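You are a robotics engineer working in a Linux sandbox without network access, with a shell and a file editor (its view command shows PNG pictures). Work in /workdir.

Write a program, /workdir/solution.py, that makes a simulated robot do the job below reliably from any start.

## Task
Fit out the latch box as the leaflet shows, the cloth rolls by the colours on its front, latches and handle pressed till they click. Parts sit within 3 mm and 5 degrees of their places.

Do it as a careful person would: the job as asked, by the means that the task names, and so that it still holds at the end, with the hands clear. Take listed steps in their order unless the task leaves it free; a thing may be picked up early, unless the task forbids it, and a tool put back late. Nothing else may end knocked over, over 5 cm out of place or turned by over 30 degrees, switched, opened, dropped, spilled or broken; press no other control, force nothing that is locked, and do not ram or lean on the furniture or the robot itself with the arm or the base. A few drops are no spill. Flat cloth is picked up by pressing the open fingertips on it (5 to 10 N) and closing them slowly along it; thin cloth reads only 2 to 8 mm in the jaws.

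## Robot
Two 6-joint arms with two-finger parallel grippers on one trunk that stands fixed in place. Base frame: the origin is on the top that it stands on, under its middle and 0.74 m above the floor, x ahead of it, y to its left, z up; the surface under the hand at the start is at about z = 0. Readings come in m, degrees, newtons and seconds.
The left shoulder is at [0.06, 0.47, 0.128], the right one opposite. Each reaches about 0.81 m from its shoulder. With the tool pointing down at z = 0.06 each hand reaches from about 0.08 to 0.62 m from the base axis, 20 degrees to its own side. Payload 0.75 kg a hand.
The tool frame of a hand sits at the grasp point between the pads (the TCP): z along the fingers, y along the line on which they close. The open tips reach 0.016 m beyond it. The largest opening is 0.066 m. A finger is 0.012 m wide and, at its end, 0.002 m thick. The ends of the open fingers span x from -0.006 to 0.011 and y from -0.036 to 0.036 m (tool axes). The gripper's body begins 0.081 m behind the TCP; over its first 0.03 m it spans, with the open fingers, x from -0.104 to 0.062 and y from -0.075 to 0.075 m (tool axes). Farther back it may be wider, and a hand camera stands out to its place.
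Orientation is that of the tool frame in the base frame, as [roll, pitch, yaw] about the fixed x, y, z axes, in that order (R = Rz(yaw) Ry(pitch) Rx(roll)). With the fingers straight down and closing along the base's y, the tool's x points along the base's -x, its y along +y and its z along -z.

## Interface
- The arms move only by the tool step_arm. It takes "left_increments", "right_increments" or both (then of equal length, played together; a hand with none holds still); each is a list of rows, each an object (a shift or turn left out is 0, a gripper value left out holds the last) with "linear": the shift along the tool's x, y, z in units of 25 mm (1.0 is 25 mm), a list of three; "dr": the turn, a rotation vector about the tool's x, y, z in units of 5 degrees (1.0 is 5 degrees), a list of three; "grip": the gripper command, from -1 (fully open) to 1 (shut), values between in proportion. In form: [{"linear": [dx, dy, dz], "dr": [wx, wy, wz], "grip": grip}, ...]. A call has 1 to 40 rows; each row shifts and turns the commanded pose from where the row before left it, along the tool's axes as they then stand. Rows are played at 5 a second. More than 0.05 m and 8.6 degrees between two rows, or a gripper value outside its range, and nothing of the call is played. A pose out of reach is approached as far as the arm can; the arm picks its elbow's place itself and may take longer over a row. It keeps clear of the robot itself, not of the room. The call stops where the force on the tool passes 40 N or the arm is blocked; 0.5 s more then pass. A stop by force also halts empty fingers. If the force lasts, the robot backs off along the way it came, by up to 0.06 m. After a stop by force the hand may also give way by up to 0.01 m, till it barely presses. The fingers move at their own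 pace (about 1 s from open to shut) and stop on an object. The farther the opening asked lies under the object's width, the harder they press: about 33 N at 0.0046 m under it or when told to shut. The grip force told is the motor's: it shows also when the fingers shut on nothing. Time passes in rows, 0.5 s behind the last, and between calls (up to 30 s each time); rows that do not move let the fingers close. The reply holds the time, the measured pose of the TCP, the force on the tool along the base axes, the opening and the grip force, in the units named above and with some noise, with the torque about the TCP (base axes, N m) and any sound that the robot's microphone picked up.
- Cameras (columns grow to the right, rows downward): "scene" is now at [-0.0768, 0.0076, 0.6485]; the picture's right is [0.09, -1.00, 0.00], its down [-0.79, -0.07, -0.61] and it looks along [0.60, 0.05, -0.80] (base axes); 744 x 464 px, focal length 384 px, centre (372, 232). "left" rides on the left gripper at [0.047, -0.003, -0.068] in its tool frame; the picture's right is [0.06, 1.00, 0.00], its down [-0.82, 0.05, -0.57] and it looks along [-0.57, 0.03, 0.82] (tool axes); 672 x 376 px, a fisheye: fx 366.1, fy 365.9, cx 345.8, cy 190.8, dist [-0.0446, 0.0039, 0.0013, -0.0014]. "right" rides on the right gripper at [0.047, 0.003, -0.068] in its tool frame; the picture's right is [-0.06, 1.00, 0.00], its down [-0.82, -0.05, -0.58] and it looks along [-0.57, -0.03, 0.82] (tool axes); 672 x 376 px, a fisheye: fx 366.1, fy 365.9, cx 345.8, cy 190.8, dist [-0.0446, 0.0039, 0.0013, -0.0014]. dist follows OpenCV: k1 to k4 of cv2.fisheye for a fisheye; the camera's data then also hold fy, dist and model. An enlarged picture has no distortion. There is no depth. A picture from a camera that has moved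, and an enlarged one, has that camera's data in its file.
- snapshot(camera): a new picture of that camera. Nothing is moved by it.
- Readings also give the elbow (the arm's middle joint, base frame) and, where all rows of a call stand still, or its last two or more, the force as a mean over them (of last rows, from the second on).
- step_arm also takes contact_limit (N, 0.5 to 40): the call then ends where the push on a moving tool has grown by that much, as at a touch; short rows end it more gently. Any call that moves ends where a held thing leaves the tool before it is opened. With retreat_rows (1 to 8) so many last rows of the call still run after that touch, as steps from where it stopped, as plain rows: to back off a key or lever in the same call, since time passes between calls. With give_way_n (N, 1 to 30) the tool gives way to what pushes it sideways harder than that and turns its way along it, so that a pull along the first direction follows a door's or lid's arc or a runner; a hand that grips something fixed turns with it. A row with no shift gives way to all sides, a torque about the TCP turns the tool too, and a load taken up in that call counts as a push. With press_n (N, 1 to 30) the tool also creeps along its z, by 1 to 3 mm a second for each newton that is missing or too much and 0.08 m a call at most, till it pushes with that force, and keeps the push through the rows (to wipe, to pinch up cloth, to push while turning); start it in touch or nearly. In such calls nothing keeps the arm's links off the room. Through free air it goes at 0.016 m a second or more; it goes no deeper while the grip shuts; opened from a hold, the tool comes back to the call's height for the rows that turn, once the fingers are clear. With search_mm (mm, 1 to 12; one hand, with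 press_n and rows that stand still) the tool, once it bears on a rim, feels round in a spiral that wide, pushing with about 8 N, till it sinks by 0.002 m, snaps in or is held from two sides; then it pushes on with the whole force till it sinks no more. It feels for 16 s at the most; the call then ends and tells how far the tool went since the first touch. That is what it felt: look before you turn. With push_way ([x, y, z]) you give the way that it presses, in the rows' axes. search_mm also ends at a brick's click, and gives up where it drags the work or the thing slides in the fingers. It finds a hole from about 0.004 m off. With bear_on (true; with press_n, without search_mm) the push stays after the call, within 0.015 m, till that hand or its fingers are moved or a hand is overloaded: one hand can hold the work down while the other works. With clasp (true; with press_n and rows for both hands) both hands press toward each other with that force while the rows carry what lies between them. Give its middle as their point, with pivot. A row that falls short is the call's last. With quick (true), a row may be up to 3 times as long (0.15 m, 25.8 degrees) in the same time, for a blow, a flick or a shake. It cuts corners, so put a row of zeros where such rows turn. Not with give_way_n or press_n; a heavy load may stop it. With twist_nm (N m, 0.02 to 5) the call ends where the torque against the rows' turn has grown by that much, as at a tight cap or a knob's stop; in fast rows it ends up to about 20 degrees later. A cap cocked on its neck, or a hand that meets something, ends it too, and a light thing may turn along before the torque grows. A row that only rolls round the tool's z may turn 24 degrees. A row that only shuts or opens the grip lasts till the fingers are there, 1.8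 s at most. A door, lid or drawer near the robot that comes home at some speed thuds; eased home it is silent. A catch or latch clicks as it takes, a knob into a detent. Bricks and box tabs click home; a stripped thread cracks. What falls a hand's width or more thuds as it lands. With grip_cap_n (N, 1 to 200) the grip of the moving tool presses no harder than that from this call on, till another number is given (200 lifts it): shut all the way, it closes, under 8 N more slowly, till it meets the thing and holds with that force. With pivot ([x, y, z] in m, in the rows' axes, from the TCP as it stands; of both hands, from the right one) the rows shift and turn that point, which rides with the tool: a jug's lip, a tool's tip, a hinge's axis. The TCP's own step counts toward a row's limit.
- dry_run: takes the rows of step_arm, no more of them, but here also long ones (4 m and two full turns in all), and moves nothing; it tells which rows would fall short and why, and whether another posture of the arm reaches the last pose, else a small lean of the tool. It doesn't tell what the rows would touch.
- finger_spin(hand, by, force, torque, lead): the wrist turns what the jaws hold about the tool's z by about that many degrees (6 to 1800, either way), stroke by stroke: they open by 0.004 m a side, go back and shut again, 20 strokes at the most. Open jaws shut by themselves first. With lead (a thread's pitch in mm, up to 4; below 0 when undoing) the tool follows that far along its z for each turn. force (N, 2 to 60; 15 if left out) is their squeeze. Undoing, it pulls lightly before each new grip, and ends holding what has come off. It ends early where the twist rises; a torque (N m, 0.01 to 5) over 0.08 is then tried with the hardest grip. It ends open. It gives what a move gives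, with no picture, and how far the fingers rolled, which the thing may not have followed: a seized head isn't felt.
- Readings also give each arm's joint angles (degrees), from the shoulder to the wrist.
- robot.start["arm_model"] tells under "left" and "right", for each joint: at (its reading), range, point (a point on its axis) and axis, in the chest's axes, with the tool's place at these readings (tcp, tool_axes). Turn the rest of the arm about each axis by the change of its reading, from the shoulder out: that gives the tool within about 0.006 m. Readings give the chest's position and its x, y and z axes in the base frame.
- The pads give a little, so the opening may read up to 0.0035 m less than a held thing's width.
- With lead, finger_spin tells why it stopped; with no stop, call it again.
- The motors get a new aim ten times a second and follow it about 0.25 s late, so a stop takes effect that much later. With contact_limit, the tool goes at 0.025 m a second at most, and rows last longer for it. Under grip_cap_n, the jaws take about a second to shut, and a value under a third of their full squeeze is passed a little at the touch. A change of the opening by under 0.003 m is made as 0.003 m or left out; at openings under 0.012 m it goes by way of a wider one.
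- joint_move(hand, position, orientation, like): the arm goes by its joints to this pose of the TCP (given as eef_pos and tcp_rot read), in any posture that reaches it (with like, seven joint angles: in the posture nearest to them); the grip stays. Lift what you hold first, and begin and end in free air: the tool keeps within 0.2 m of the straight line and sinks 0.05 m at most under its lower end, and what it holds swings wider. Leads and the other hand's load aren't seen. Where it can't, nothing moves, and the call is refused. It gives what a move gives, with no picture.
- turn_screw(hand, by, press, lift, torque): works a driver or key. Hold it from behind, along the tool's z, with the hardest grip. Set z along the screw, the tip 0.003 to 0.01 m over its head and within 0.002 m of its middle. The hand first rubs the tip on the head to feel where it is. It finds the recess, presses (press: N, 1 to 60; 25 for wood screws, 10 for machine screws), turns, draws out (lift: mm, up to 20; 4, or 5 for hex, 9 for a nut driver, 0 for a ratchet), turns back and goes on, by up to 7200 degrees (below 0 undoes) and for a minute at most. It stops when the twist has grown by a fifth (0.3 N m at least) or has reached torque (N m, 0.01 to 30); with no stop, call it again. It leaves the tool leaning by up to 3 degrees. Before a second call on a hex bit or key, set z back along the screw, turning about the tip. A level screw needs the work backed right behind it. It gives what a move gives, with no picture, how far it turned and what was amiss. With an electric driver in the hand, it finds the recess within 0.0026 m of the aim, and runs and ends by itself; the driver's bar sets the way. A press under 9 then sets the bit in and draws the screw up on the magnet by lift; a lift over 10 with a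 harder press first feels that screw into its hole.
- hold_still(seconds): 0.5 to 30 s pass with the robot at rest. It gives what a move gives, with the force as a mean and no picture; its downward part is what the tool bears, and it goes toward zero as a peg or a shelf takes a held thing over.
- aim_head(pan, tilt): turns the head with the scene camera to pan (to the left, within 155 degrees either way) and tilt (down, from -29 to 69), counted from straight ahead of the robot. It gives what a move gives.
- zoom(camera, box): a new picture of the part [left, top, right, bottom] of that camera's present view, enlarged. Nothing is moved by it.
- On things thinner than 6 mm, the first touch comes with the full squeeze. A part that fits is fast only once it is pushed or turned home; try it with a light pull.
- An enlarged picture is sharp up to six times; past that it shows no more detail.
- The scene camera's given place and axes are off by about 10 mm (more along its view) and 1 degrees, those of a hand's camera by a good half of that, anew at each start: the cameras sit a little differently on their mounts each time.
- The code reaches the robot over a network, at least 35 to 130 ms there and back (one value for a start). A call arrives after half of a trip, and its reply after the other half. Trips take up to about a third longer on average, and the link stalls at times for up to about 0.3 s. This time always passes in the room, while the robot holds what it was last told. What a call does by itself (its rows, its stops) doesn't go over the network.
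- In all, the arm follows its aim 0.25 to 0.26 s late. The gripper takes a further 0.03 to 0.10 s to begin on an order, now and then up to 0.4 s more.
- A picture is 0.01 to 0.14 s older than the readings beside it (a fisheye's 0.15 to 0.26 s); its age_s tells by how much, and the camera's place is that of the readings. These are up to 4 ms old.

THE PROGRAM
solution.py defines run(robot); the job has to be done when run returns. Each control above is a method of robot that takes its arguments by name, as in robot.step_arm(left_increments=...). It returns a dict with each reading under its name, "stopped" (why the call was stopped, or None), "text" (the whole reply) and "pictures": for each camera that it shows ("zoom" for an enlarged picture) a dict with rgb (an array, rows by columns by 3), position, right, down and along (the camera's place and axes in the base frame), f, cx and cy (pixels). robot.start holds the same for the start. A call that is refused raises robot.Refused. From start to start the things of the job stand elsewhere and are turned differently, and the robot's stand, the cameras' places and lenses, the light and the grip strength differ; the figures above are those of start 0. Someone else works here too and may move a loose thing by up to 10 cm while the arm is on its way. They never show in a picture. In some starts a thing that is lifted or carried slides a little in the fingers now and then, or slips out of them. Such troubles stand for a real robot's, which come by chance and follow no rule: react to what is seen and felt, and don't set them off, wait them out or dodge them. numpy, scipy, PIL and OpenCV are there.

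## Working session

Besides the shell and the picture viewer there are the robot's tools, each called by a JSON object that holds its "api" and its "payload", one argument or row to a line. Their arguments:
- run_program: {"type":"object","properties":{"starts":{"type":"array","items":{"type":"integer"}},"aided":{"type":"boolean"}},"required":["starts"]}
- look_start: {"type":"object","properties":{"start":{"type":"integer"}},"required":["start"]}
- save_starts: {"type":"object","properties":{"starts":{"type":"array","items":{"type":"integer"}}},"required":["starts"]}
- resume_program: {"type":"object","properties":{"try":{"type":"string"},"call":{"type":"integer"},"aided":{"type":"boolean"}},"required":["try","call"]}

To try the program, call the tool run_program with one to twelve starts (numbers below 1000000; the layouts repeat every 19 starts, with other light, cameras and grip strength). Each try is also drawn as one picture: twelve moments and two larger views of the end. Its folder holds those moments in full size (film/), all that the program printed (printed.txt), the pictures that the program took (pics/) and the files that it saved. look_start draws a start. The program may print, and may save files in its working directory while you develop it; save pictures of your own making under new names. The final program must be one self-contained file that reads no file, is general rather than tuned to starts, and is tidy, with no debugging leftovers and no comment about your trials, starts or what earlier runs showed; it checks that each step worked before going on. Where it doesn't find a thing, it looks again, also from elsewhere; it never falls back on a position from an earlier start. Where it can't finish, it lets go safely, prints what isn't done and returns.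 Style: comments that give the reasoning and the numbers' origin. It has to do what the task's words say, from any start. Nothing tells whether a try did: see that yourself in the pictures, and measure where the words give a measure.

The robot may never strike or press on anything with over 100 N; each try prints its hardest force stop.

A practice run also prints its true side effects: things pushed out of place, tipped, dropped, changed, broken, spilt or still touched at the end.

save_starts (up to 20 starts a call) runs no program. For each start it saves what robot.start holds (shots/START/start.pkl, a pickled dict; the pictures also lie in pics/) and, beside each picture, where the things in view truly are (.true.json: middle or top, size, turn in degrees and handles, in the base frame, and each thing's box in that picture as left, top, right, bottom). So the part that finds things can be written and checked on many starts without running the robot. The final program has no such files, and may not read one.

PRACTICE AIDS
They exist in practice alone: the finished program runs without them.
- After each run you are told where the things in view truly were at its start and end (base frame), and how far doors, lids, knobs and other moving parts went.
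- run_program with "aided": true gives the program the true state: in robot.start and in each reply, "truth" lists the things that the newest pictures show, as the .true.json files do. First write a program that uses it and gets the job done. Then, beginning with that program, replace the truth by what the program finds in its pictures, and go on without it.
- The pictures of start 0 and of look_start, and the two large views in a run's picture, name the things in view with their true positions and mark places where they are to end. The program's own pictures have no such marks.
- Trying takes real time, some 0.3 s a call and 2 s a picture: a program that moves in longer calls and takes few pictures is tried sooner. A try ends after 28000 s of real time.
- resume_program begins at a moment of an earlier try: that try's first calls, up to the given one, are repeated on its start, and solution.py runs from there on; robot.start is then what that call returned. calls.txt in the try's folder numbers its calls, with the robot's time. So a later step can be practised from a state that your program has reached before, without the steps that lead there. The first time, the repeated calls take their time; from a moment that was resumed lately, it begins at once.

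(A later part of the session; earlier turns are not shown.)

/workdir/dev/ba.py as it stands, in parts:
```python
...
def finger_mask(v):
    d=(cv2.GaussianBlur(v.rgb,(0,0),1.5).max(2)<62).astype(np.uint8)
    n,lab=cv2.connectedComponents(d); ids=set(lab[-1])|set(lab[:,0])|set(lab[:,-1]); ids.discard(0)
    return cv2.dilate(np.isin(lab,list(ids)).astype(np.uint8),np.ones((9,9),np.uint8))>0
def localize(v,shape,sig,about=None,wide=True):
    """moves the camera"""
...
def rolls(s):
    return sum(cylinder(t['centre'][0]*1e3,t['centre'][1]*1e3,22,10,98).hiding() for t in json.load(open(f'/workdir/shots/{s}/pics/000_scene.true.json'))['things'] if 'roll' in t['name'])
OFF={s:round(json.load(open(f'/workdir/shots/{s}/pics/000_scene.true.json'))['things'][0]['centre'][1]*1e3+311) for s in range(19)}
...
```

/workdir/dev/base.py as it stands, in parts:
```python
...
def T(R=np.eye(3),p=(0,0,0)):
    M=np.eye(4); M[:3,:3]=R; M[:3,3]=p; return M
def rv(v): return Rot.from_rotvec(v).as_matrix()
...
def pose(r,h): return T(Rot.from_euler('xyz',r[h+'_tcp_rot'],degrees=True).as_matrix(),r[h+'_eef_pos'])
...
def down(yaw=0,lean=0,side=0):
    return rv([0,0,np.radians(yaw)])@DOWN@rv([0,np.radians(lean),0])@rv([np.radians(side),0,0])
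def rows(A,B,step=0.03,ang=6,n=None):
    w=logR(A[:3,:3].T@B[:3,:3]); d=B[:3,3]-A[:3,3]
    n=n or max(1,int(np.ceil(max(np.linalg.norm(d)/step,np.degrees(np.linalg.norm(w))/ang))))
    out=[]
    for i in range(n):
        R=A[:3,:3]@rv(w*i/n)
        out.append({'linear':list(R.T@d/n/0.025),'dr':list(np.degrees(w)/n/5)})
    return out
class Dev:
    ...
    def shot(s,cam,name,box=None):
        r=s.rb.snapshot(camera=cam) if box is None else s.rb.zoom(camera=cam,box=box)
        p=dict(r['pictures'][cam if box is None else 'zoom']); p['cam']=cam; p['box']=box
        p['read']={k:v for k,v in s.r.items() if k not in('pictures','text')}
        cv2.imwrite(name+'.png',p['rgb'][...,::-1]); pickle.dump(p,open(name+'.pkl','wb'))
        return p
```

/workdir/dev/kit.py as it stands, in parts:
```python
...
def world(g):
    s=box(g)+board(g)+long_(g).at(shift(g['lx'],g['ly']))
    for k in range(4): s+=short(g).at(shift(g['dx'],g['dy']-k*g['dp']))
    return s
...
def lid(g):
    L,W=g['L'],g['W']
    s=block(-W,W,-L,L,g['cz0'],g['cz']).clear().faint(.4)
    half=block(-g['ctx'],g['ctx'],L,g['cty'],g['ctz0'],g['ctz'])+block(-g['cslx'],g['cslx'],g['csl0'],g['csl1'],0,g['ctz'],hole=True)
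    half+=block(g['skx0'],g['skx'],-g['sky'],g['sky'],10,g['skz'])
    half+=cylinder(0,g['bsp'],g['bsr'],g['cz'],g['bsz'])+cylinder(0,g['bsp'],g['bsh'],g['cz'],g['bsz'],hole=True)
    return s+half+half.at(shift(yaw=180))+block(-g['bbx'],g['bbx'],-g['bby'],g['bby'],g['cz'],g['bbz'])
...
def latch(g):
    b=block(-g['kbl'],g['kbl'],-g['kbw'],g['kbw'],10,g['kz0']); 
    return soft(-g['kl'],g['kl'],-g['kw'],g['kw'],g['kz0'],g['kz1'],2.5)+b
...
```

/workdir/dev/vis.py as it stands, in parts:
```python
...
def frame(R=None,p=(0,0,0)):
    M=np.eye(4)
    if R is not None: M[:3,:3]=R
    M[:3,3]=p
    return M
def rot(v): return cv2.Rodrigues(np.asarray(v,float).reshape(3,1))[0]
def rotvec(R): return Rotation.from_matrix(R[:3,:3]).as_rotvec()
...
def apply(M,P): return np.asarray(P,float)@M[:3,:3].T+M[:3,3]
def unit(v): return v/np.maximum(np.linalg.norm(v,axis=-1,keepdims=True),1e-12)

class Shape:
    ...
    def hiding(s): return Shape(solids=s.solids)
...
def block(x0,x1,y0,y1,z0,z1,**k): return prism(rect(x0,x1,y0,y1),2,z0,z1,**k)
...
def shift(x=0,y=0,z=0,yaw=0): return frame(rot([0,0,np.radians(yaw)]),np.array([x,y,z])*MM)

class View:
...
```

View /tmp/m1.png

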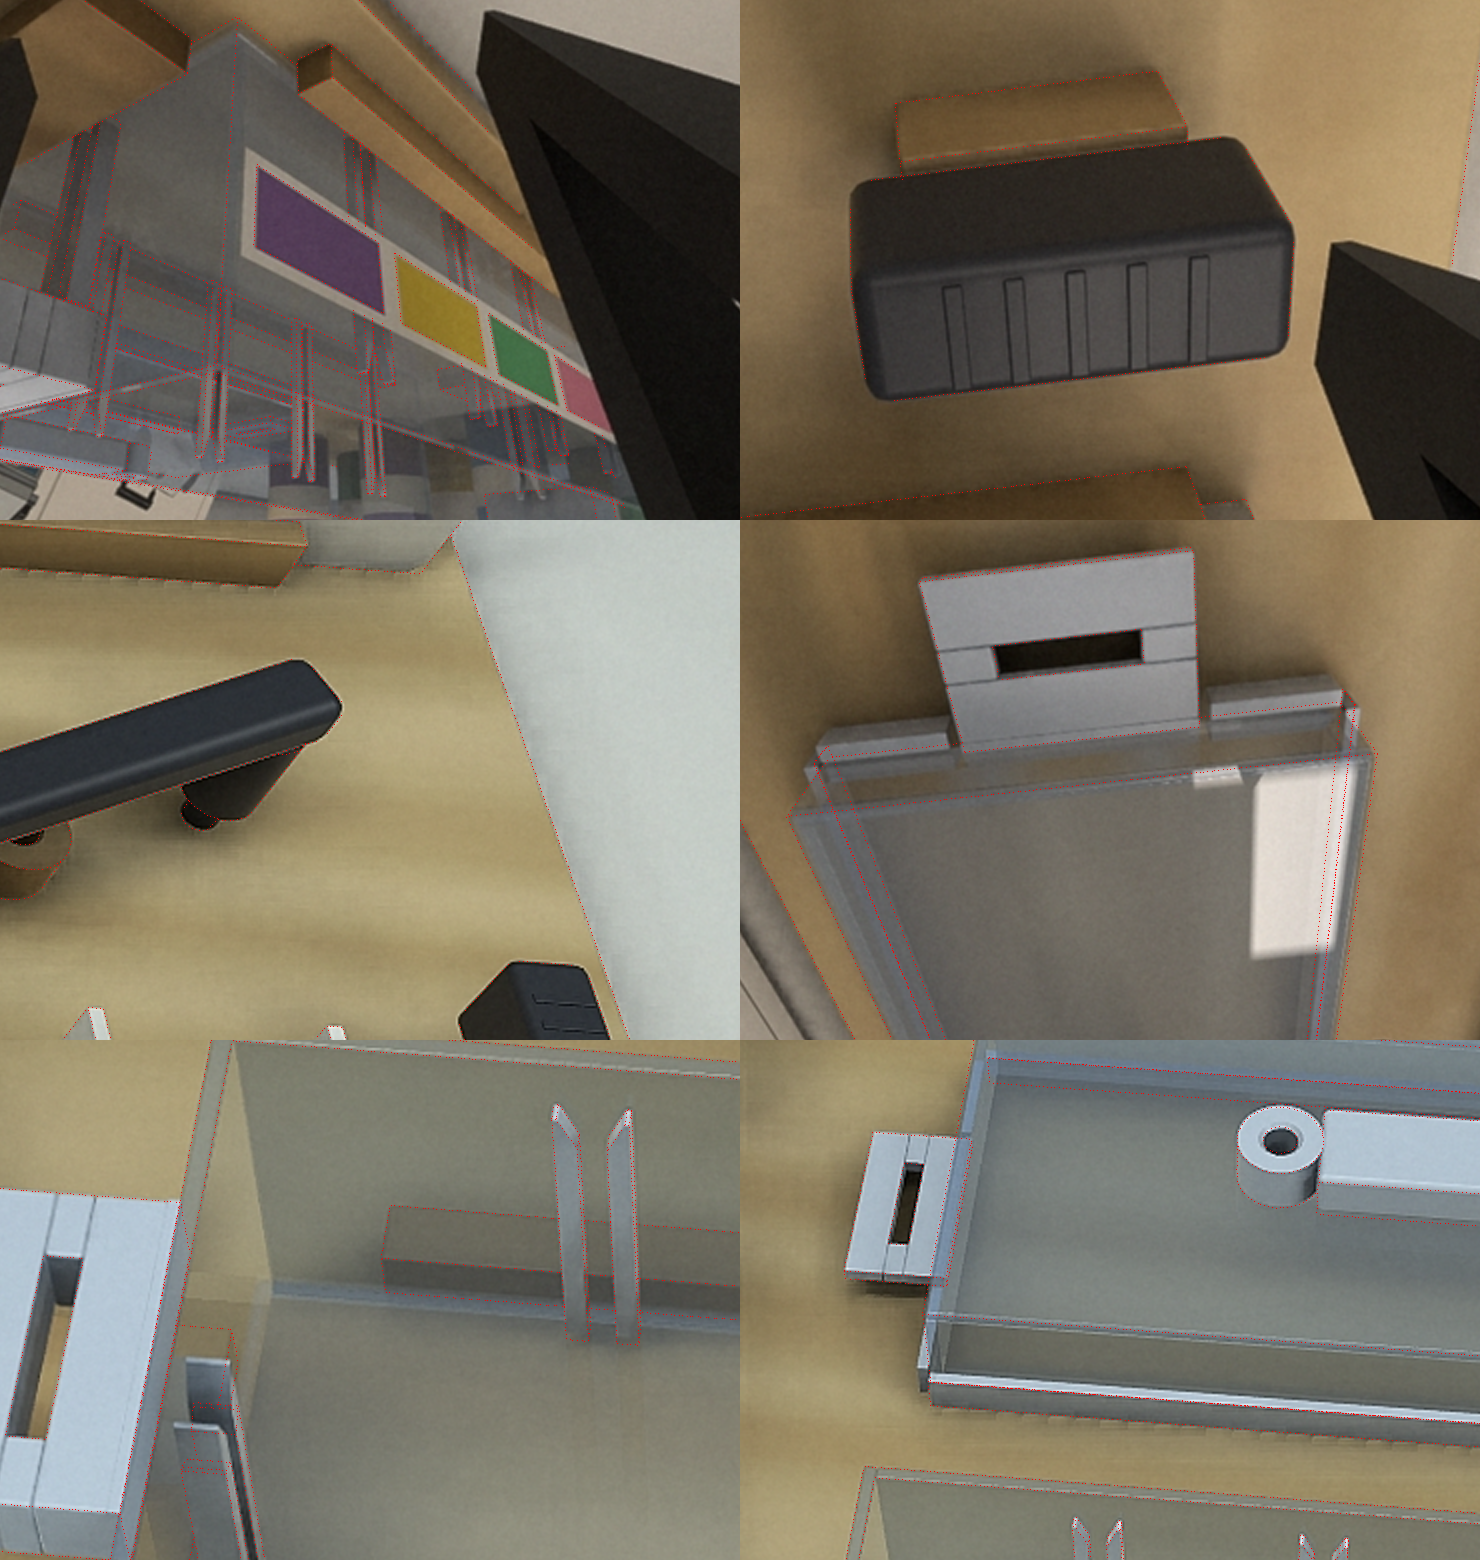

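```bash
cd /workdir; cat > dev/kin.py <<'E'
from vis import *
class Chain:
    def __init__(s,model,chest):
        k=[i for i,a in enumerate(model['axis']) if np.any(a)]
        s.live=k
        s.q0=np.radians(model['at'])[k]; s.range=np.radians(model['range'])[k]
        s.point=np.array(model['point'])[k]+chest; s.axis=unit(np.array(model['axis'])[k])
        s.tool=frame(Rotation.from_matrix(np.array(model['tool_axes']).T).as_matrix(),np.array(model['tcp'])+chest)
    def fk(s,q,jac=False):
        M=np.eye(4); P=[]; A=[]
        for p,a,d in zip(s.point,s.axis,q-s.q0):
            P.append(apply(M,p)); A.append(M[:3,:3]@a); R=rot(a*d); M=M@frame(R,p-R@p)
        M=M@s.tool
        if not jac: return M
        A=np.array(A); return M,np.c_[np.cross(A,M[:3,3]-np.array(P)),A].T
    def ik(s,T,q):
        q=q.copy()
        for _ in range(40):
            M,J=s.fk(q,True); e=np.r_[T[:3,3]-M[:3,3],rotvec(T[:3,:3]@M[:3,:3].T)]
            if np.abs(e).max()<1e-6: return q
            d=np.linalg.solve(J.T@J+1e-6*np.eye(6),J.T@e); q+=d*min(1,0.4/np.abs(d).max())
        return None
E
cat > solution.py <<'E'
import sys,os
os.environ['OPENBLAS_NUM_THREADS']='1'
sys.path.insert(0,'/workdir/dev')
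from base import *
from kin import Chain
def run(robot):
    D=Dev(robot); rng=np.random.default_rng(int(robot.start['pictures']['scene']['f']*10)); log=[]
    o=[t for t in robot.start['truth'] if t['name']=='long divider'][0]['centre'][1]+0.311
    C={h:Chain(robot.start['arm_model'][h],np.array([0,0,0.128])) for h in('left','right')}
    def go(h,P,R):
        D.go(h,P,R); log.append((h,D.cmd[h].copy(),{k:v for k,v in D.r.items() if k not in('pictures','truth')}))
    go('left',[0.25,0.45,0.33],down()); go('right',[0.25,-0.5,0.33],down())
    D.shot('scene','s_all',[100,100,644,440])
    i=0
    for h,sg in(('right',-1),('left',1)):
        n=0
        while n<16:
            P=np.array([rng.uniform(0.2,0.4),o+(rng.uniform(-0.38,0.05) if sg<0 else rng.uniform(-0.05,0.2)),rng.uniform(0.16,0.22)])
            R=down(-sg*rng.uniform(-20,100),rng.uniform(-35,10),rng.uniform(-8,8))
            rr=rows(D.cmd[h],T(R,P))
            q=C[h].ik(T(R,P),C[h].q0)
            if q is None or q[2]<0.6 or (q<C[h].range[:,0]+.1).any() or (q>C[h].range[:,1]-.1).any(): continue
            t=robot.dry_run(**{h+'_increments':rr})
            if any('short' in k for k in t): print(t['text']); continue
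            go(h,P,R); D.shot(h,'h%02d'%i,[96,0,596,376]); i+=1; n+=1
            if n in(5,11):
                for k in range(8):
                    go(h,P+rng.normal(0,0.004,3),rv(rng.normal(0,0.02,3))@R); D.shot(h,'h%02d'%i,[96,0,596,376]); i+=1
            if n==8:
                for k in range(25): go(h,P+rng.normal(0,0.003,3),rv(rng.normal(0,0.015,3))@R)
                for k in range(5):
                    D.r=robot.hold_still(seconds=2); log.append((h,D.cmd[h].copy(),{k:v for k,v in D.r.items() if k not in('pictures','truth')}))
        go(h,[0.25,sg*0.45,0.33],down())
        for g in(-0.3,0.4,1,-1):
            D.r=robot.step_arm(**{h+'_increments':[{'grip':g}]}); D.shot(h,f'g{h}{g}',[96,0,596,376])
    r=robot.step_arm(right_increments=[{'linear':[-2,0,0]}]*9)
    pickle.dump((log,robot.start['arm_model'],r['text']),open('log.pkl','wb'))
E
```

```text
(no output)
```

{"api": "run_program", "payload": {
  "starts": [0,4,10,14],
  "aided": true
}}

```text
start 0: the program ran to its end; ended at 221 s after 242 calls; force stops 0; side effects: none; picture: runs/006_start0/film.png
truly, at the start (base frame, m): long divider middle [0.456, -0.311, 0.041], turned -90.0 degrees; short divider middle [0.241, -0.211, 0.041], turned -90.0 degrees; short divider middle [0.241, -0.256, 0.041], turned -90.0 degrees; short divider middle [0.241, -0.301, 0.041], turned -90.0 degrees; short divider middle [0.241, -0.346, 0.041], turned -90.0 degrees; blue cloth roll middle [0.29, 0.219, 0.054], turned -90.0 degrees; blue cloth roll middle [0.213, 0.389, 0.054], turned -90.0 degrees; pink cloth roll middle [0.444, 0.389, 0.054], turned -90.0 degrees; pink cloth roll middle [0.367, 0.389, 0.054], turned -90.0 degrees; green cloth roll middle [0.213, 0.219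, 0.054], turned -90.0 degrees; green cloth roll middle [0.444, 0.304, 0.054], turned -90.0 degrees; yellow cloth roll middle [0.355, 0.31, 0.054], turned 11.0 degrees; yellow cloth roll middle [0.29, 0.389, 0.054], turned -90.0 degrees; purple cloth roll middle [0.444, 0.219, 0.054], turned -90.0 degrees; purple cloth roll middle [0.367, 0.219, 0.054], turned -90.0 degrees; clear lid middle [0.416, -0.006, 0.035], turned -90.0 degrees
truly, at the end (base frame, m): long divider middle [0.456, -0.311, 0.041], turned -90.0 degrees; short divider middle [0.241, -0.211, 0.041], turned -90.0 degrees; short divider middle [0.241, -0.256, 0.041], turned -90.0 degrees; short divider middle [0.241, -0.301, 0.041], turned -90.0 degrees; short divider middle [0.241, -0.346, 0.041], turned -90.0 degrees; blue cloth roll middle [0.29, 0.219, 0.054], turned -90.0 degrees; blue cloth roll middle [0.213, 0.389, 0.054], turned -90.0 degrees; pink cloth roll middle [0.444, 0.389, 0.054], turned -90.0 degrees; pink cloth roll middle [0.367, 0.389, 0.054], turned -90.0 degrees; green cloth roll middle [0.213, 0.219, 0.054], turned -90.0 degrees; green cloth roll middle [0.444, 0.304, 0.054], turned -90.0 degrees; yellow cloth roll middle [0.355, 0.31, 0.054], turned 11.0 degrees; yellow cloth roll middle [0.29, 0.389, 0.054], turned -90.0 degrees; purple cloth roll middle [0.444, 0.219, 0.054], turned -90.0 degrees; purple cloth roll middle [0.367, 0.219, 0.054], turned -90.0 degrees; clear lid middle [0.416, -0.006, 0.035], turned -90.0 degrees

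start 4: the program ran to its end; ended at 224 s after 242 calls; force stops 0; side effects: none; picture: runs/006_start4/film.png
truly, at the start (base frame, m): long divider middle [0.456, -0.211, 0.041], turned -90.0 degrees; short divider middle [0.241, -0.111, 0.041], turned -90.0 degrees; short divider middle [0.241, -0.156, 0.041], turned -90.0 degrees; short divider middle [0.241, -0.201, 0.041], turned -90.0 degrees; short divider middle [0.241, -0.246, 0.041], turned -90.0 degrees; blue cloth roll middle [0.29, 0.319, 0.054], turned -90.0 degrees; blue cloth roll middle [0.213, 0.489, 0.054], turned -90.0 degrees; pink cloth roll middle [0.444, 0.489, 0.054], turned -90.0 degrees; pink cloth roll middle [0.367, 0.489, 0.054], turned -90.0 degrees; green cloth roll middle [0.213, 0.319, 0.054], turned -90.0 degrees; green cloth roll middle [0.419, 0.434, 0.054], turned -143.0 degrees; yellow cloth roll middle [0.338, 0.438, 0.054], turned 53.0 degrees; yellow cloth roll middle [0.29, 0.489, 0.054], turned -90.0 degrees; purple cloth roll middle [0.444, 0.319, 0.054], turned -90.0 degrees; purple cloth roll middle [0.367, 0.319, 0.054], turned -90.0 degrees; clear lid middle [0.416, 0.094, 0.035], turned -90.0 degrees
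truly, at the end (base frame, m): long divider middle [0.456, -0.211, 0.041], turned -90.0 degrees; short divider middle [0.241, -0.111, 0.041], turned -90.0 degrees; short divider middle [0.241, -0.156, 0.041], turned -90.0 degrees; short divider middle [0.241, -0.201, 0.041], turned -90.0 degrees; short divider middle [0.241, -0.246, 0.041], turned -90.0 degrees; blue cloth roll middle [0.29, 0.319, 0.054], turned -90.0 degrees; blue cloth roll middle [0.213, 0.489, 0.054], turned -90.0 degrees; pink cloth roll middle [0.444, 0.489, 0.054], turned -90.0 degrees; pink cloth roll middle [0.367, 0.489, 0.054], turned -90.0 degrees; green cloth roll middle [0.213, 0.319, 0.054], turned -90.0 degrees; green cloth roll middle [0.419, 0.434, 0.054], turned -143.0 degrees; yellow cloth roll middle [0.338, 0.438, 0.054], turned 53.0 degrees; yellow cloth roll middle [0.29, 0.489, 0.054], turned -90.0 degrees; purple cloth roll middle [0.444, 0.319, 0.054], turned -90.0 degrees; purple cloth roll middle [0.367, 0.319, 0.054], turned -90.0 degrees; clear lid middle [0.416, 0.094, 0.035], turned -90.0 degrees

start 10: the program ran to its end; ended at 201 s after 242 calls; force stops 0; side effects: none; picture: runs/006_start10/film.png
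truly, at the start (base frame, m): long divider middle [0.456, -0.361, 0.041], turned -90.0 degrees; short divider middle [0.241, -0.261, 0.041], turned -90.0 degrees; short divider middle [0.241, -0.306, 0.041], turned -90.0 degrees; short divider middle [0.241, -0.351, 0.041], turned -90.0 degrees; short divider middle [0.241, -0.396, 0.041], turned -90.0 degrees; blue cloth roll middle [0.29, 0.169, 0.054], turned -90.0 degrees; blue cloth roll middle [0.213, 0.339, 0.054], turned -90.0 degrees; pink cloth roll middle [0.444, 0.339, 0.054], turned -90.0 degrees; pink cloth roll middle [0.367, 0.339, 0.054], turned -90.0 degrees; green cloth roll middle [0.213, 0.169, 0.054], turned -90.0 degrees; green cloth roll middle [0.444, 0.254, 0.054], turned -90.0 degrees; yellow cloth roll middle [0.338, 0.288, 0.054], turned -117.0 degrees; yellow cloth roll middle [0.29, 0.339, 0.054], turned -90.0 degrees; purple cloth roll middle [0.444, 0.169, 0.054], turned -90.0 degrees; purple cloth roll middle [0.367, 0.169, 0.054], turned -90.0 degrees; clear lid middle [0.416, -0.056, 0.035], turned -90.0 degrees
truly, at the end (base frame, m): long divider middle [0.456, -0.361, 0.041], turned -90.0 degrees; short divider middle [0.241, -0.261, 0.041], turned -90.0 degrees; short divider middle [0.241, -0.306, 0.041], turned -90.0 degrees; short divider middle [0.241, -0.351, 0.041], turned -90.0 degrees; short divider middle [0.241, -0.396, 0.041], turned -90.0 degrees; blue cloth roll middle [0.29, 0.169, 0.054], turned -90.0 degrees; blue cloth roll middle [0.213, 0.339, 0.054], turned -90.0 degrees; pink cloth roll middle [0.444, 0.339, 0.054], turned -90.0 degrees; pink cloth roll middle [0.367, 0.339, 0.054], turned -90.0 degrees; green cloth roll middle [0.213, 0.169,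 0.054], turned -90.0 degrees; green cloth roll middle [0.444, 0.254, 0.054], turned -90.0 degrees; yellow cloth roll middle [0.338, 0.288, 0.054], turned -117.0 degrees; yellow cloth roll middle [0.29, 0.339, 0.054], turned -90.0 degrees; purple cloth roll middle [0.444, 0.169, 0.054], turned -90.0 degrees; purple cloth roll middle [0.367, 0.169, 0.054], turned -90.0 degrees; clear lid middle [0.416, -0.056, 0.035], turned -90.0 degrees

start 14: the program ran to its end; ended at 217 s after 242 calls; force stops 0; side effects: none; picture: runs/006_start14/film.png
truly, at the start (base frame, m): long divider middle [0.456, -0.311, 0.041], turned -90.0 degrees; short divider middle [0.241, -0.211, 0.041], turned -90.0 degrees; short divider middle [0.241, -0.256, 0.041], turned -90.0 degrees; short divider middle [0.241, -0.301, 0.041], turned -90.0 degrees; short divider middle [0.241, -0.346, 0.041], turned -90.0 degrees; blue cloth roll middle [0.29, 0.219, 0.054], turned -90.0 degrees; blue cloth roll middle [0.213, 0.389, 0.054], turned -90.0 degrees; pink cloth roll middle [0.444, 0.389, 0.054], turned -90.0 degrees; pink cloth roll middle [0.367, 0.389, 0.054], turned -90.0 degrees; green cloth roll middle [0.213, 0.219, 0.054], turned -90.0 degrees; green cloth roll middle [0.444, 0.304, 0.054], turned -90.0 degrees; yellow cloth roll middle [0.367, 0.304, 0.054], turned -90.0 degrees; yellow cloth roll middle [0.29, 0.389, 0.054], turned -90.0 degrees; purple cloth roll middle [0.444, 0.219, 0.054], turned -90.0 degrees; purple cloth roll middle [0.367, 0.219, 0.054], turned -90.0 degrees; clear lid middle [0.366, 0.027, 0.035], turned 89.0 degrees
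truly, at the end (base frame, m): long divider middle [0.456, -0.311, 0.041], turned -90.0 degrees; short divider middle [0.241, -0.211, 0.041], turned -90.0 degrees; short divider middle [0.241, -0.256, 0.041], turned -90.0 degrees; short divider middle [0.241, -0.301, 0.041], turned -90.0 degrees; short divider middle [0.241, -0.346, 0.041], turned -90.0 degrees; blue cloth roll middle [0.29, 0.219, 0.054], turned -90.0 degrees; blue cloth roll middle [0.213, 0.389, 0.054], turned -90.0 degrees; pink cloth roll middle [0.444, 0.389, 0.054], turned -90.0 degrees; pink cloth roll middle [0.367, 0.389, 0.054], turned -90.0 degrees; green cloth roll middle [0.213, 0.219, 0.054], turned -90.0 degrees; green cloth roll middle [0.444, 0.304, 0.054], turned -90.0 degrees; yellow cloth roll middle [0.367, 0.304, 0.054], turned -90.0 degrees; yellow cloth roll middle [0.29, 0.389, 0.054], turned -90.0 degrees; purple cloth roll middle [0.444, 0.219, 0.054], turned -90.0 degrees; purple cloth roll middle [0.367, 0.219, 0.054], turned -90.0 degrees; clear lid middle [0.366, 0.027, 0.035], turned 89.0 degrees
```

```bash
cd /workdir; cat > dev/loc2.py <<'E'
import os; os.environ['OPENBLAS_NUM_THREADS']='1'
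from ba import *
cv2.setNumThreads(1)
g=pickle.load(open('dev/ba.pkl','rb'))[0]; g.update(eribz=72,eribc=65)
def work(s):
    out=[]
    K=shift(-241,6-OFF[s]); sh=world(g)+rolls(s).at(K)+latch(g).at(shift(g['kx1'],g['ky']))
    sh+=lid(g).at(shift(174.5,0)) if s!=14 else lid(g).at(shift(125,33,0,179)).hiding()
    for f in sorted(glob.glob(f'runs/006_start{s}/h*.pkl')):
        p=pickle.load(open(f,'rb')); v=View(p); v.pose=K@v.given
        v.mask=finger_mask(v); sig=np.r_[[.008]*3,[.04]*3]
        n,q=localize(v,sh,sig); n,q=localize(v,sh,sig,wide=False)
        out.append((f,p['cam'],p['read'],v.given,inv(K)@v.pose,n,q))
    return out
from multiprocessing import Pool
with Pool(2) as P: R=dict(zip((0,4,10,14),P.map(work,(0,4,10,14))))
pickle.dump(R,open('dev/loc2.pkl','wb'))
for s in R: print(s,np.array([r[-1] for r in R[s]]))
E
time python3 dev/loc2.py
cat > /tmp/db.py <<'E'
import sys; sys.path[:0]=['/workdir/dev']
from kin import *; from base import pose; import pickle
np.set_printoptions(precision=2,suppress=True,linewidth=200)
for s in(0,4,10,14):
  log,am,txt=pickle.load(open(f'runs/006_start{s}/log.pkl','rb'))
  for hh in('right','left'):
    C=Chain(am[hh],np.array([0,0,.128])); E=[];TT=[];FK=[]
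    for h,cmd,r in log:
        if h!=hh: continue
        qr=np.radians(r[h+'_joint angles'])[C.live]; M=pose(r,h); FK.append(np.linalg.norm(C.fk(qr)[:3,3]-M[:3,3]))
        q=C.ik(M,qr); q=np.r_[q[:3]*.7+qr[:3]*.3,q[3:]*.5+qr[3:]*.5]; qc=C.ik(cmd,qr); J=C.fk(q,True)[1]
        E.append(np.degrees(qc-q)); TT.append(-J.T@np.r_[r[h+'_force'],r[h+'_moment']])
    E=np.array(E);TT=np.array(TT)
    k=[np.polyfit(E[:,j],TT[:,j],1) for j in range(6)]
    print(s,hh,'fk',round(max(FK)*1e3,1),'lo',np.percentile(E,4,axis=0),'hi',np.percentile(E,96,axis=0),'k Nm/deg',np.array(k)[:,0],'c',np.array(k)[:,1])
    if s==0 and hh=='right': print(np.c_[E,TT][[1,2,3,4,5,6,7,8,36,37,38,39,40,41,42,43,44,45,46]])
print(txt[:400])
E
python3 /tmp/db.py
```

```text
0 [0.75 0.76 0.8  0.87 0.74 0.73 0.77 0.78 0.74 0.78 0.77 0.74 0.78 0.73 0.6  0.75 0.78 0.77 0.83 0.85 0.84 0.85 0.85 0.85 0.84 0.84 0.83 0.78 0.77 0.62 0.82 0.78 0.8  0.73 0.81 0.75 0.85 0.82 0.82
 0.81 0.84 0.84 0.8  0.83 0.83 0.81 0.79 0.8  0.88 0.77 0.77 0.78 0.79 0.79 0.8  0.79 0.8  0.8  0.73 0.82 0.8  0.73 0.53 0.87]
4 [0.66 0.83 0.75 0.85 0.81 0.82 0.81 0.82 0.79 0.79 0.81 0.83 0.81 0.84 0.81 0.84 0.81 0.83 0.82 0.78 0.77 0.81 0.79 0.79 0.79 0.82 0.81 0.83 0.81 0.71 0.88 0.83 0.68 0.76 0.79 0.79 0.8  0.78 0.77
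 0.76 0.82 0.79 0.78 0.8  0.78 0.7  0.71 0.66 0.65 0.77 0.83 0.85 0.81 0.81 0.82 0.83 0.77 0.78 0.81 0.89 0.86 0.65 0.72 0.8 ]
10 [0.76 0.8  0.78 0.85 0.83 0.81 0.83 0.82 0.82 0.81 0.82 0.82 0.82 0.76 0.81 0.76 0.82 0.86 0.8  0.8  0.79 0.76 0.74 0.8  0.78 0.77 0.77 0.71 0.83 0.87 0.85 0.82 0.8  0.83 0.83 0.65 0.82 0.8  0.81
 0.79 0.8  0.79 0.8  0.79 0.78 0.79 0.81 0.8  0.85 0.81 0.77 0.78 0.79 0.75 0.74 0.75 0.75 0.79 0.79 0.83 0.85 0.82 0.76 0.78]
14 [0.78 0.79 0.86 0.81 0.75 0.76 0.78 0.78 0.78 0.77 0.77 0.75 0.74 0.78 0.79 0.8  0.49 0.84 0.81 0.78 0.81 0.5  0.8  0.78 0.79 0.79 0.79 0.68 0.84 0.82 0.79 0.8  0.38 0.76 0.67 0.41 0.78 0.8  0.81
 0.78 0.77 0.76 0.79 0.79 0.74 0.8  0.76 0.79 0.84 0.82 0.73 0.7  0.73 0.76 0.72 0.72 0.68 0.7  0.68 0.8  0.83 0.82 0.8  0.74]
0 right fk 0.7 lo [-0.38 -1.2  -1.15 -0.35 -0.51 -0.55] hi [0.43 0.97 0.49 0.56 0.66 0.6 ] k Nm/deg [ 0.74 -0.86  7.54 -0.15 -2.57  0.02] c [-0.04 -0.73  1.89  0.08  0.37  0.  ]
[[-0.14  0.55 -0.87  0.54  0.16 -0.35  0.23 -3.37 -7.01 -0.32 -4.49  0.01]
 [-0.49 -1.44  0.42  0.35 -0.52  0.07 -1.84  0.48  5.66  0.35  3.56  0.02]
 [-0.44 -0.68  0.22  0.38  0.54 -0.55 -0.14  0.64  4.7  -0.1   3.1  -0.04]
 [-0.01 -0.05  0.41 -0.09  0.19  0.04 -0.43  0.83  3.86  0.45  2.34  0.  ]
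 [ 0.16  0.9  -0.96  0.46  0.1  -0.38  0.06 -1.49 -5.51  0.25 -3.09 -0.05]
 [-0.33 -1.12  0.51  0.8  -0.46 -0.69  0.19  0.4   5.46 -0.09  3.23  0.02]
 [ 0.1   0.76 -0.81  0.02  0.51 -0.22  0.2  -1.72 -5.81  0.16 -2.84  0.  ]
 [-0.28  0.81 -0.83  0.52  0.45  0.08 -0.26 -1.76 -5.51  0.1  -2.64  0.01]
 [ 0.36 -0.5   0.12 -0.24 -0.04  0.46  1.19  0.83  4.9  -0.17  2.71  0.02]
 [ 0.43 -0.87 -0.86 -0.35  0.29  0.48  0.15 -3.23 -3.42  0.42 -0.43 -0.04]
 [ 0.11  0.81 -1.13 -0.02  0.13 -0.15 -0.52 -2.29 -5.75  0.31 -3.32 -0.  ]
 [ 0.03 -0.97  0.14  0.12  0.4  -0.07  0.25  0.38  5.55 -0.45  4.   -0.04]
 [-0.17 -0.17 -0.26  0.51  0.45 -0.02  0.11 -0.61  0.07  0.21  0.76  0.03]
 [ 0.17  0.36 -0.78 -0.05  0.38  0.23 -0.67 -2.03 -5.42  0.44 -2.47  0.04]
 [ 0.12  0.34 -0.49  0.03  0.21  0.18 -0.36 -1.22 -4.08  0.32 -1.94  0.02]
 [ 0.12  0.3  -0.36  0.02  0.15  0.22 -0.23 -0.63 -2.34  0.14 -1.14  0.  ]
 [ 0.11  0.24 -0.22  0.03  0.12  0.2   0.14 -0.05 -1.46  0.22 -0.83 -0.01]
 [ 0.08  0.24 -0.21  0.07  0.09  0.16 -0.32  0.02 -1.23 -0.04 -0.76  0.02]
 [ 0.08  0.24 -0.2   0.08  0.08  0.16 -0.05 -0.51 -1.19  0.07 -0.46 -0.01]]
0 left fk 0.8 lo [-0.48 -1.41 -0.91 -0.14 -0.75 -1.01] hi [0.13 0.95 0.44 0.96 0.45 0.21] k Nm/deg [ 0.73 -0.13  7.22  0.07 -1.57 -0.04] c [ 0.06 -0.72  1.06 -0.1  -0.36 -0.02]
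4 right fk 0.9 lo [-0.51 -1.28 -1.38 -0.23 -0.36 -0.81] hi [0.26 1.15 0.42 1.07 0.96 0.58] k Nm/deg [ 0.3  -0.69  5.87 -0.02 -3.47 -0.03] c [-0.02 -0.5   2.47 -0.02  1.04 -0.01]
4 left fk 0.6 lo [-0.24 -0.99 -1.09 -0.62 -0.16 -0.44] hi [0.42 0.98 0.5  0.42 0.7  0.58] k Nm/deg [ 1.24 -0.35  7.32 -0.09 -1.5   0.02] c [-0.18 -0.55  2.09  0.    0.7  -0.01]
10 right fk 0.9 lo [-0.64 -2.09 -0.82  0.14 -0.77 -0.92] hi [0.04 0.62 0.89 1.23 0.55 0.2 ] k Nm/deg [ 0.85 -1.02  7.58  0.05 -3.83  0.05] c [ 0.2  -1.   -0.38 -0.03 -0.12  0.02]
10 left fk 0.7 lo [-0.34 -1.69 -1.45 -0.41 -0.45 -0.54] hi [0.31 1.32 0.72 0.48 1.12 0.52] k Nm/deg [ 0.36 -1.57  5.57 -0.29 -4.42  0.03] c [-0.02 -1.41  1.61  0.    0.8  -0.  ]
14 right fk 0.8 lo [-0.42 -2.18 -0.8  -0.79 -0.67 -0.64] hi [0.57 0.79 1.11 0.53 0.67 0.63] k Nm/deg [ 1.18 -0.85  7.08  0.01 -3.45 -0.01] c [-0.04 -1.34 -1.2   0.01 -0.34 -0.  ]
14 left fk 0.9 lo [-0.48 -2.2  -1.23 -0.38 -0.72 -0.56] hi [0.27 1.07 1.13 0.6  0.7  0.43] k Nm/deg [ 0.41 -1.19  5.08  0.07 -4.97  0.03] c [ 0.09 -1.49 -0.42 -0.05 -0.38  0.  ]
clock: 216.5
left_eef_pos: [0.2507, 0.4535, 0.324]
left_tcp_rot: [-178.9, -0.5, -179.8]
left_force: [4.0, -0.7, -2.1]
left_moment: [0.07, 0.01, 0.05]
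left_opening: 0.0659
left_grip_force: 0.1
left_joint angles: [3.9, -28.1, 0.0, 98.0, 1.2, 110.6, 4.4]
left_elbow: [-0.0289, 0.476, 0.4209]
right_eef_pos: [0.5096, -0.4539, 0.3294]
right_tcp_rot: [179.2, 0.1, 179.7]
right_force: [-24.3, -0.2, -20.0]
r
real	2m36.155s
user	4m58.142s
sys	0m4.953s
```

```bash
cd /workdir; cat > /tmp/km.py <<'E'
import os; os.environ['OPENBLAS_NUM_THREADS']='1'
import sys; sys.path[:0]=['/workdir/dev']
from kin import *; from base import pose; import pickle
np.set_printoptions(precision=2,suppress=True,linewidth=200)
R=pickle.load(open('dev/loc2.pkl','rb'))
for s in(0,4,10,14):
  log,am,txt=pickle.load(open(f'runs/006_start{s}/log.pkl','rb'))
  for hh in('right','left'):
    C=Chain(am[hh],np.array([0,0,.128])); rows=[]
    cm={r['clock']:c for h,c,r in log if h==hh}
    for f,h,rd,given,true,n,qq in R[s]:
        if h!=hh or qq<0.64: continue
        M=pose(rd,h); q=C.ik(M,np.radians(rd[h+'_joint angles'])[C.live]); mount=inv(M)@given
        qt=C.ik(true@inv(mount),q); qc=C.ik(cm[rd['clock']],q)
        rows.append((q,qt,qc,M,mount,true))
    def feats(q,qc,mode):
        M,J=C.fk(q,True); wr=M[:3,3]-0.12*M[:3,2]
        Jw=J[:3]+np.cross(J[3:].T,wr-M[:3,3]).T; gt=-Jw[2]
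        F=[np.eye(6)]
        if 'g' in mode: F.append(np.diag(gt/0.3)[:,1:5])
        if 's' in mode: F.append(np.diag(np.tanh(gt/0.01))[:,3:5])
        if 'b' in mode: F.append(np.diag(np.tanh((qc-q)/0.003)))
        if 'h' in mode: F+= [np.diag(np.sin(q)),np.diag(np.cos(q))]
        if 'l' in mode: F+= [np.diag(q)]
        return np.hstack(F)
    for mode in('','g','gs','gb','gh','ghb'):
        x=None
        for it in range(3):
            A=[];b=[]
            for q,qt,qc,M,mount,true in rows:
                F=feats(q,qc,mode)
                if x is None: x=np.zeros(F.shape[1]+6)
                T_,J=C.fk(q+F@x[6:],True); cam=T_@frame(rot(x[3:6]),x[:3])@mount
                tip=apply(cam,[0,0,0.1]); e=np.r_[apply(true,[0,0,.1])-tip,rotvec(true@inv(cam))*0.2]
                def sh(J): return np.r_[J[:3]+np.cross(J[3:].T,tip-T_[:3,3]).T,J[3:]*0.2]
                Rr=T_[:3,:3]; A.append(np.c_[sh(np.block([[Rr,0*Rr],[0*Rr,Rr]])),sh(J)@F]); b.append(e)
            A=np.vstack(A); b=np.concatenate(b); pr=np.diag(np.r_[[1/.005**2]*3,[1/.008**2]*3,[1/.04**2]*(len(x)-6)])*.001**2
            x=x+np.linalg.solve(A.T@A+pr,A.T@b-pr@x)
        b=b.reshape(-1,6)
        print(s,hh,mode.ljust(3),'mm',b[:,:3].std(0)*1e3,'deg',np.degrees(b[:,3:].std(0)/.2),end=' ')
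        print(*( ['mount',x[:3]*1e3,np.degrees(x[3:6]),'\n    ',np.degrees(x[6:])] if mode=='gb' else []))
print(txt[400:])
E
python3 /tmp/km.py
```

```text
0 right     mm [1.12 2.05 0.83] deg [0.31 0.24 0.35] 
0 right g   mm [1.12 2.05 0.78] deg [0.31 0.23 0.35] 
0 right gs  mm [1.12 2.02 0.77] deg [0.32 0.24 0.35] 
0 right gb  mm [1.   1.52 0.85] deg [0.28 0.2  0.29] mount [-7.32 -2.88  0.25] [ 0.22  0.67 -0.12] 
     [-0.37 -1.24 -0.22  1.37 -0.89 -3.08  0.28  1.   -0.13 -0.8  -0.19 -0.22 -0.21 -0.2  -0.13 -0.38]
0 right gh  mm [1.01 1.6  0.57] deg [0.31 0.23 0.28] 
0 right ghb mm [0.78 1.26 0.7 ] deg [0.28 0.19 0.22] 
0 left     mm [0.88 1.26 0.93] deg [0.12 0.19 0.28] 
0 left g   mm [0.88 1.24 0.83] deg [0.13 0.18 0.28] 
0 left gs  mm [0.88 1.24 0.83] deg [0.13 0.18 0.27] 
0 left gb  mm [0.78 1.05 0.78] deg [0.13 0.19 0.23] mount [-4.95 -8.47  3.06] [0.44 0.34 0.13] 
     [-0.77  0.76 -0.12 -0.16  1.7  -3.29 -0.47 -0.2  -0.51 -0.11 -0.18 -0.06 -0.14 -0.12 -0.16 -0.28]
0 left gh  mm [0.8  0.84 0.82] deg [0.12 0.18 0.25] 
0 left ghb mm [0.7  0.74 0.72] deg [0.13 0.18 0.22] 
4 right     mm [1.42 2.34 1.57] deg [0.24 0.33 0.35] 
4 right g   mm [1.45 2.28 1.23] deg [0.23 0.32 0.36] 
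4 right gs  mm [1.46 2.27 1.24] deg [0.23 0.32 0.36] 
4 right gb  mm [1.36 1.84 1.33] deg [0.23 0.36 0.31] mount [ 13.82  -8.17 -11.17] [0.44 0.14 0.06] 
     [ 1.25  1.94 -3.52 -4.54  1.44  1.45 -0.54  2.16  0.12  1.06 -0.15 -0.07 -0.17 -0.36 -0.09 -0.1 ]
4 right gh  mm [1.02 1.55 1.16] deg [0.24 0.31 0.34] 
4 right ghb mm [0.98 1.37 1.19] deg [0.22 0.31 0.29] 
4 left     mm [0.92 1.   0.85] deg [0.2  0.18 0.18] 
4 left g   mm [0.9  0.95 0.83] deg [0.19 0.2  0.18] 
4 left gs  mm [0.87 0.94 0.84] deg [0.18 0.21 0.18] 
4 left gb  mm [0.76 0.67 0.76] deg [0.19 0.18 0.13] mount [  4.7   -0.55 -12.08] [-0.24 -0.07 -0.13] 
     [ 1.41  0.13 -1.45 -3.02 -0.03  3.19  0.18  1.05 -0.6  -0.41 -0.12 -0.1  -0.12 -0.17 -0.19 -0.17]
4 left gh  mm [0.67 0.8  0.82] deg [0.18 0.2  0.17] 
4 left ghb mm [0.55 0.63 0.74] deg [0.18 0.18 0.14] 
10 right     mm [2.34 3.48 1.78] deg [0.44 0.38 0.63] 
10 right g   mm [2.31 3.45 1.76] deg [0.43 0.35 0.64] 
10 right gs  mm [2.31 3.44 1.75] deg [0.43 0.35 0.64] 
10 right gb  mm [1.76 2.48 1.64] deg [0.41 0.28 0.55] mount [ 5.95 -3.32 -8.02] [-0.49  0.06 -0.19] 
     [ 0.36  1.13 -2.09 -0.64  1.12 -4.77 -0.52  1.42  1.79  0.25 -0.56 -0.36 -0.44 -1.61 -0.41 -0.59]
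10 right gh  mm [2.05 2.83 1.75] deg [0.46 0.35 0.57] 
10 right ghb mm [1.66 2.11 1.53] deg [0.39 0.29 0.47] 
10 left     mm [1.4  1.97 0.94] deg [0.25 0.31 0.38] 
10 left g   mm [1.36 1.98 0.81] deg [0.25 0.28 0.39] 
10 left gs  mm [1.36 1.99 0.81] deg [0.24 0.28 0.39] 
10 left gb  mm [1.15 1.79 0.87] deg [0.25 0.23 0.27] mount [ 1.26 -3.11 -4.46] [-0.23 -0.26  0.01] 
     [ 0.12 -0.89  0.85  1.86 -1.45 -0.19  0.41 -0.72  1.   -1.26 -0.18 -0.13 -0.25 -0.27 -0.21 -0.33]
10 left gh  mm [1.42 1.65 0.81] deg [0.22 0.26 0.35] 
10 left ghb mm [1.15 1.39 0.85] deg [0.22 0.22 0.25] 
14 right     mm [1.15 1.56 0.74] deg [0.16 0.23 0.21] 
14 right g   mm [1.18 1.51 0.62] deg [0.17 0.21 0.22] 
14 right gs  mm [1.19 1.48 0.62] deg [0.17 0.21 0.22] 
14 right gb  mm [1.   1.09 0.69] deg [0.16 0.21 0.18] mount [ 7.17 -1.2   6.  ] [-0.34  0.56 -0.02] 
     [-0.68  0.42 -0.95  0.84  1.14 -0.4  -0.22  0.42  0.51  0.39 -0.14 -0.08 -0.14 -0.24 -0.06 -0.25]
14 right gh  mm [1.04 1.25 0.66] deg [0.17 0.21 0.16] 
14 right ghb mm [0.9  0.95 0.69] deg [0.18 0.2  0.16] 
14 left     mm [1.87 1.77 1.58] deg [0.19 0.18 0.12] 
14 left g   mm [1.9  1.73 1.54] deg [0.2  0.16 0.12] 
14 left gs  mm [1.9  1.72 1.54] deg [0.2  0.16 0.11] 
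14 left gb  mm [1.65 1.44 1.44] deg [0.17 0.21 0.13] mount [ 3.15  9.35 -9.93] [ 0.37 -0.05  0.01] 
     [-0.63  0.59  2.19  0.4   2.   -0.26  0.02 -2.51  0.21  0.07  0.15 -0.13 -0.06 -0.25 -0.07 -0.02]
14 left gh  mm [1.63 1.13 1.45] deg [0.18 0.18 0.16] 
14 left ghb mm [1.56 1.09 1.36] deg [0.15 0.18 0.14] 
ight_moment: [-0.04, -0.88, -0.1]
right_opening: 0.0659
right_grip_force: 0.0
right_joint angles: [1.7, 30.8, 0.0, 23.8, 1.0, 125.3, 2.5]
right_elbow: [0.2649, -0.4641, 0.355]
right hand out of reach, approached as far as the arm can: row 6 (row 6: joint 5 at its end (1 is at the shoulder); short by 0.04 m and 0.0 degrees)
right joints allow a turn about the tool's z of: [170.0, -170.0]
chest position: [-0.0, 0.0001, 0.128]
chest axes: [[1.0, 0.0, 0.0], [0.0, 1.0, 0.0], [0.0, 0.0, 1.0]]
head pan, tilt: [9.5, 58.4]
```

```bash
cd /workdir; cat > /tmp/db.py <<'E'
import os; os.environ['OPENBLAS_NUM_THREADS']='1'
import sys; sys.path[:0]=['/workdir/dev']
from kin import *; from base import pose; import pickle
np.set_printoptions(precision=2,suppress=True,linewidth=200)
R=pickle.load(open('dev/loc2.pkl','rb'))
for s in(0,4,10,14):
  log,am,txt=pickle.load(open(f'runs/006_start{s}/log.pkl','rb'))
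  for hh in('right','left'):
    C=Chain(am[hh],np.array([0,0,.128])); Q=[];QC=[];Gv=[];clk=[]
    for h,cmd,r in log:
        if h!=hh: continue
        qr=np.radians(r[h+'_joint angles'])[C.live]; M=pose(r,h)
        q=C.ik(M,qr); q=np.r_[q[:3]*.7+qr[:3]*.3,q[3:]*.5+qr[3:]*.5]; qc=C.ik(cmd,qr); M,J=C.fk(q,True)
        Gv.append((J[:3]+np.cross(J[3:].T,-0.12*M[:3,2]).T)[2]); Q.append(q);QC.append(qc); clk.append(r['clock'])
    Q=np.degrees(Q);QC=np.degrees(QC);Gv=np.array(Gv); dq=np.diff(Q,axis=0); E=(QC-Q)[1:]; Gv=Gv[1:]
    o=''
    for j in range(6):
        big=np.abs(dq[:,j])>2; sm=(np.abs(dq[:,j])>0.2)&~big
        f=lambda m: '%5.2f±%.2f'%(E[m,j].mean(),E[m,j].std()) if m.sum() else '   --     '
        o+=' | '+f(big&(dq[:,j]>0))+' '+f(big&(dq[:,j]<0))+' s'+f(sm&(dq[:,j]>0))+' '+f(sm&(dq[:,j]<0)) if j in(0,1,2,4) else ''
    print(s,hh[0],o)
    # backlash as play
    rows=[(clk.index(rd['clock']),rd,given,true) for f,h,rd,given,true,n,qq in R[s] if h==hh and qq>0.64]
    o=''
    for beta in(0.05,0.15,0.3,0.6):
        S=[np.zeros(6)]
        for d in dq: S.append(np.clip(S[-1]+d/beta/1,-1,1))
        x=np.zeros(22)
        for it in range(3):
            A=[];b=[]
            for k,rd,given,true in rows:
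                M=pose(rd,hh); q=C.ik(M,np.radians(Q[k])); mount=inv(M)@given
                F=np.c_[np.eye(6),np.diag(S[k]),np.diag(Gv[k-1]/.3)[:,1:5]]
                T_,J=C.fk(q+F@x[6:],True); cam=T_@frame(rot(x[3:6]),x[:3])@mount
                tip=apply(cam,[0,0,0.1]); e=np.r_[apply(true,[0,0,.1])-tip,rotvec(true@inv(cam))*0.2]
                def sh(J): return np.r_[J[:3]+np.cross(J[3:].T,tip-T_[:3,3]).T,J[3:]*0.2]
                Rr=T_[:3,:3]; A.append(np.c_[sh(np.block([[Rr,0*Rr],[0*Rr,Rr]])),sh(J)@F]); b.append(e)
            A=np.vstack(A); b=np.concatenate(b); pr=np.diag(np.r_[[1/.008**2]*3,[1/.008**2]*3,[1/.04**2]*(len(x)-6)])*.001**2
            x=x+np.linalg.solve(A.T@A+pr,A.T@b-pr@x)
        b=b.reshape(-1,6); o+=f' b{beta}: {np.linalg.norm(b[:,:3].std(0))*1e3:.1f}mm'
        if beta==0.3: xb=np.degrees(x[12:18]); res=b
    print('    ',o,xb)
    if s==10 and hh=='right': print(np.c_[res[4:13,:3]*1e3,np.degrees(res[4:13,3:]/.2)])
E
python3 /tmp/db.py
```

```text
0 r  | -0.01±0.14 -0.16±0.32 s 0.20±0.17 -0.11±0.15 |  0.86±0.16 -0.63±0.58 s 0.89±0.12 -0.83±0.39 |  0.38±0.12 -1.05±0.17 s 0.13±0.34 -0.76±0.21 |  0.54±0.14 -0.25±0.24 s 0.39±0.18 -0.10±0.28
      b0.05: 2.0mm b0.15: 2.0mm b0.3: 2.0mm b0.6: 2.0mm [-0.23 -0.16 -0.13 -0.16 -0.17 -0.15]
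0 l  | -0.06±0.16 -0.11±0.63 s-0.08±0.08 -0.31±0.08 |  0.88±0.20 -0.63±0.81 s 0.89±0.16 -1.40±0.09 | -0.01±0.50 -0.63±0.24 s 0.25±0.18 -0.45±0.20 |  0.23±0.20 -0.19±0.34 s 0.02±0.20 -0.55±0.18
      b0.05: 1.5mm b0.15: 1.5mm b0.3: 1.5mm b0.6: 1.5mm [-0.09 -0.07 -0.08 -0.08 -0.08 -0.23]
4 r  |  0.04±0.10  0.09±0.63 s-0.04±0.15 -0.39±0.12 |  1.11±0.25 -0.58±0.58 s 0.68±0.84 -0.64±0.31 |  0.07±0.57 -1.12±0.38 s 0.04±0.24 -0.81±0.34 |  0.70±0.30 -0.04±0.34 s 0.54±0.30  0.02±0.28
      b0.05: 2.3mm b0.15: 2.3mm b0.3: 2.3mm b0.6: 2.3mm [-0.21 -0.13 -0.22 -0.26 -0.13 -0.3 ]
4 l  |  0.22±0.16  0.00±0.20 s 0.25±0.17 -0.10±0.14 |  0.65±0.25 -0.28±0.76 s 0.77±0.17 -0.74±0.26 |  0.03±0.60 -0.83±0.23 s 0.14±0.30 -0.70±0.20 |  0.53±0.29  0.00±0.23 s 0.41±0.22  0.07±0.21
      b0.05: 1.3mm b0.15: 1.3mm b0.3: 1.3mm b0.6: 1.3mm [-0.12 -0.08 -0.08 -0.11 -0.03 -0.12]
10 r  | -0.00±0.10 -0.49±0.28 s-0.12±0.10 -0.37±0.14 |  0.23±0.47 -0.75±0.61 s 0.28±0.27 -1.56±0.50 |  0.49±0.36 -0.50±0.47 s 0.64±0.19 -0.48±0.28 |  0.25±0.31 -0.38±0.34 s 0.17±0.22 -0.52±0.23
      b0.05: 3.5mm b0.15: 3.5mm b0.3: 3.5mm b0.6: 3.5mm [-0.28 -0.36 -0.35 -0.2  -0.23 -0.56]
[[ 2.19  1.56 -0.95  0.81  0.04 -0.76]
 [ 0.6  -0.91  0.25 -0.27  0.27  0.18]
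 [ 0.95 -1.79 -0.97 -0.45  0.12 -0.26]
 [-1.34 -1.76 -2.35 -0.74  0.28 -0.32]
 [-0.67 -0.88 -1.63 -0.1  -0.01 -0.37]
 [-1.33  1.29 -0.17  0.5   0.13 -0.39]
 [-2.06 -0.15 -0.03 -0.02 -0.26  0.48]
 [ 0.98 -1.01  3.01  0.21 -0.33 -0.36]
 [-0.23  0.66  0.29  0.23 -0.04 -0.65]]
10 l  |  0.01±0.16  0.05±0.83 s 0.10±0.14 -0.16±0.07 |  1.14±0.26 -0.86±0.64 s 0.80±0.28 -1.41±0.30 |  0.19±0.67 -1.05±0.50 s 0.02±0.21 -0.75±0.45 |  0.70±0.36 -0.06±0.43 s 0.52±0.29  0.06±0.15
      b0.05: 2.3mm b0.15: 2.2mm b0.3: 2.2mm b0.6: 2.2mm [-0.13 -0.13 -0.14 -0.19 -0.03 -0.34]
14 r  |  0.26±0.22 -0.11±0.35 s 0.12±0.21 -0.24±0.09 |  0.53±0.24 -1.04±0.40 s 0.23±0.90 -1.50±0.68 |  0.69±0.35 -0.54±0.28 s 0.44±0.58 -0.23±0.36 |  0.35±0.29 -0.28±0.37 s 0.25±0.29 -0.16±0.37
      b0.05: 1.5mm b0.15: 1.5mm b0.3: 1.6mm b0.6: 1.6mm [-0.12 -0.09 -0.13 -0.17 -0.   -0.19]
14 l  |  0.02±0.12  0.06±0.72 s 0.12±0.12 -0.33±0.15 |  0.96±0.37 -0.77±0.90 s 0.08±1.00 -1.32±0.85 |  0.54±0.40 -0.69±0.65 s 0.63±0.58 -0.40±0.47 |  0.36±0.37 -0.40±0.28 s 0.15±0.33 -0.25±0.41
      b0.05: 2.9mm b0.15: 2.9mm b0.3: 2.9mm b0.6: 2.9mm [ 0.03 -0.05  0.06 -0.09 -0.05 -0.04]
```

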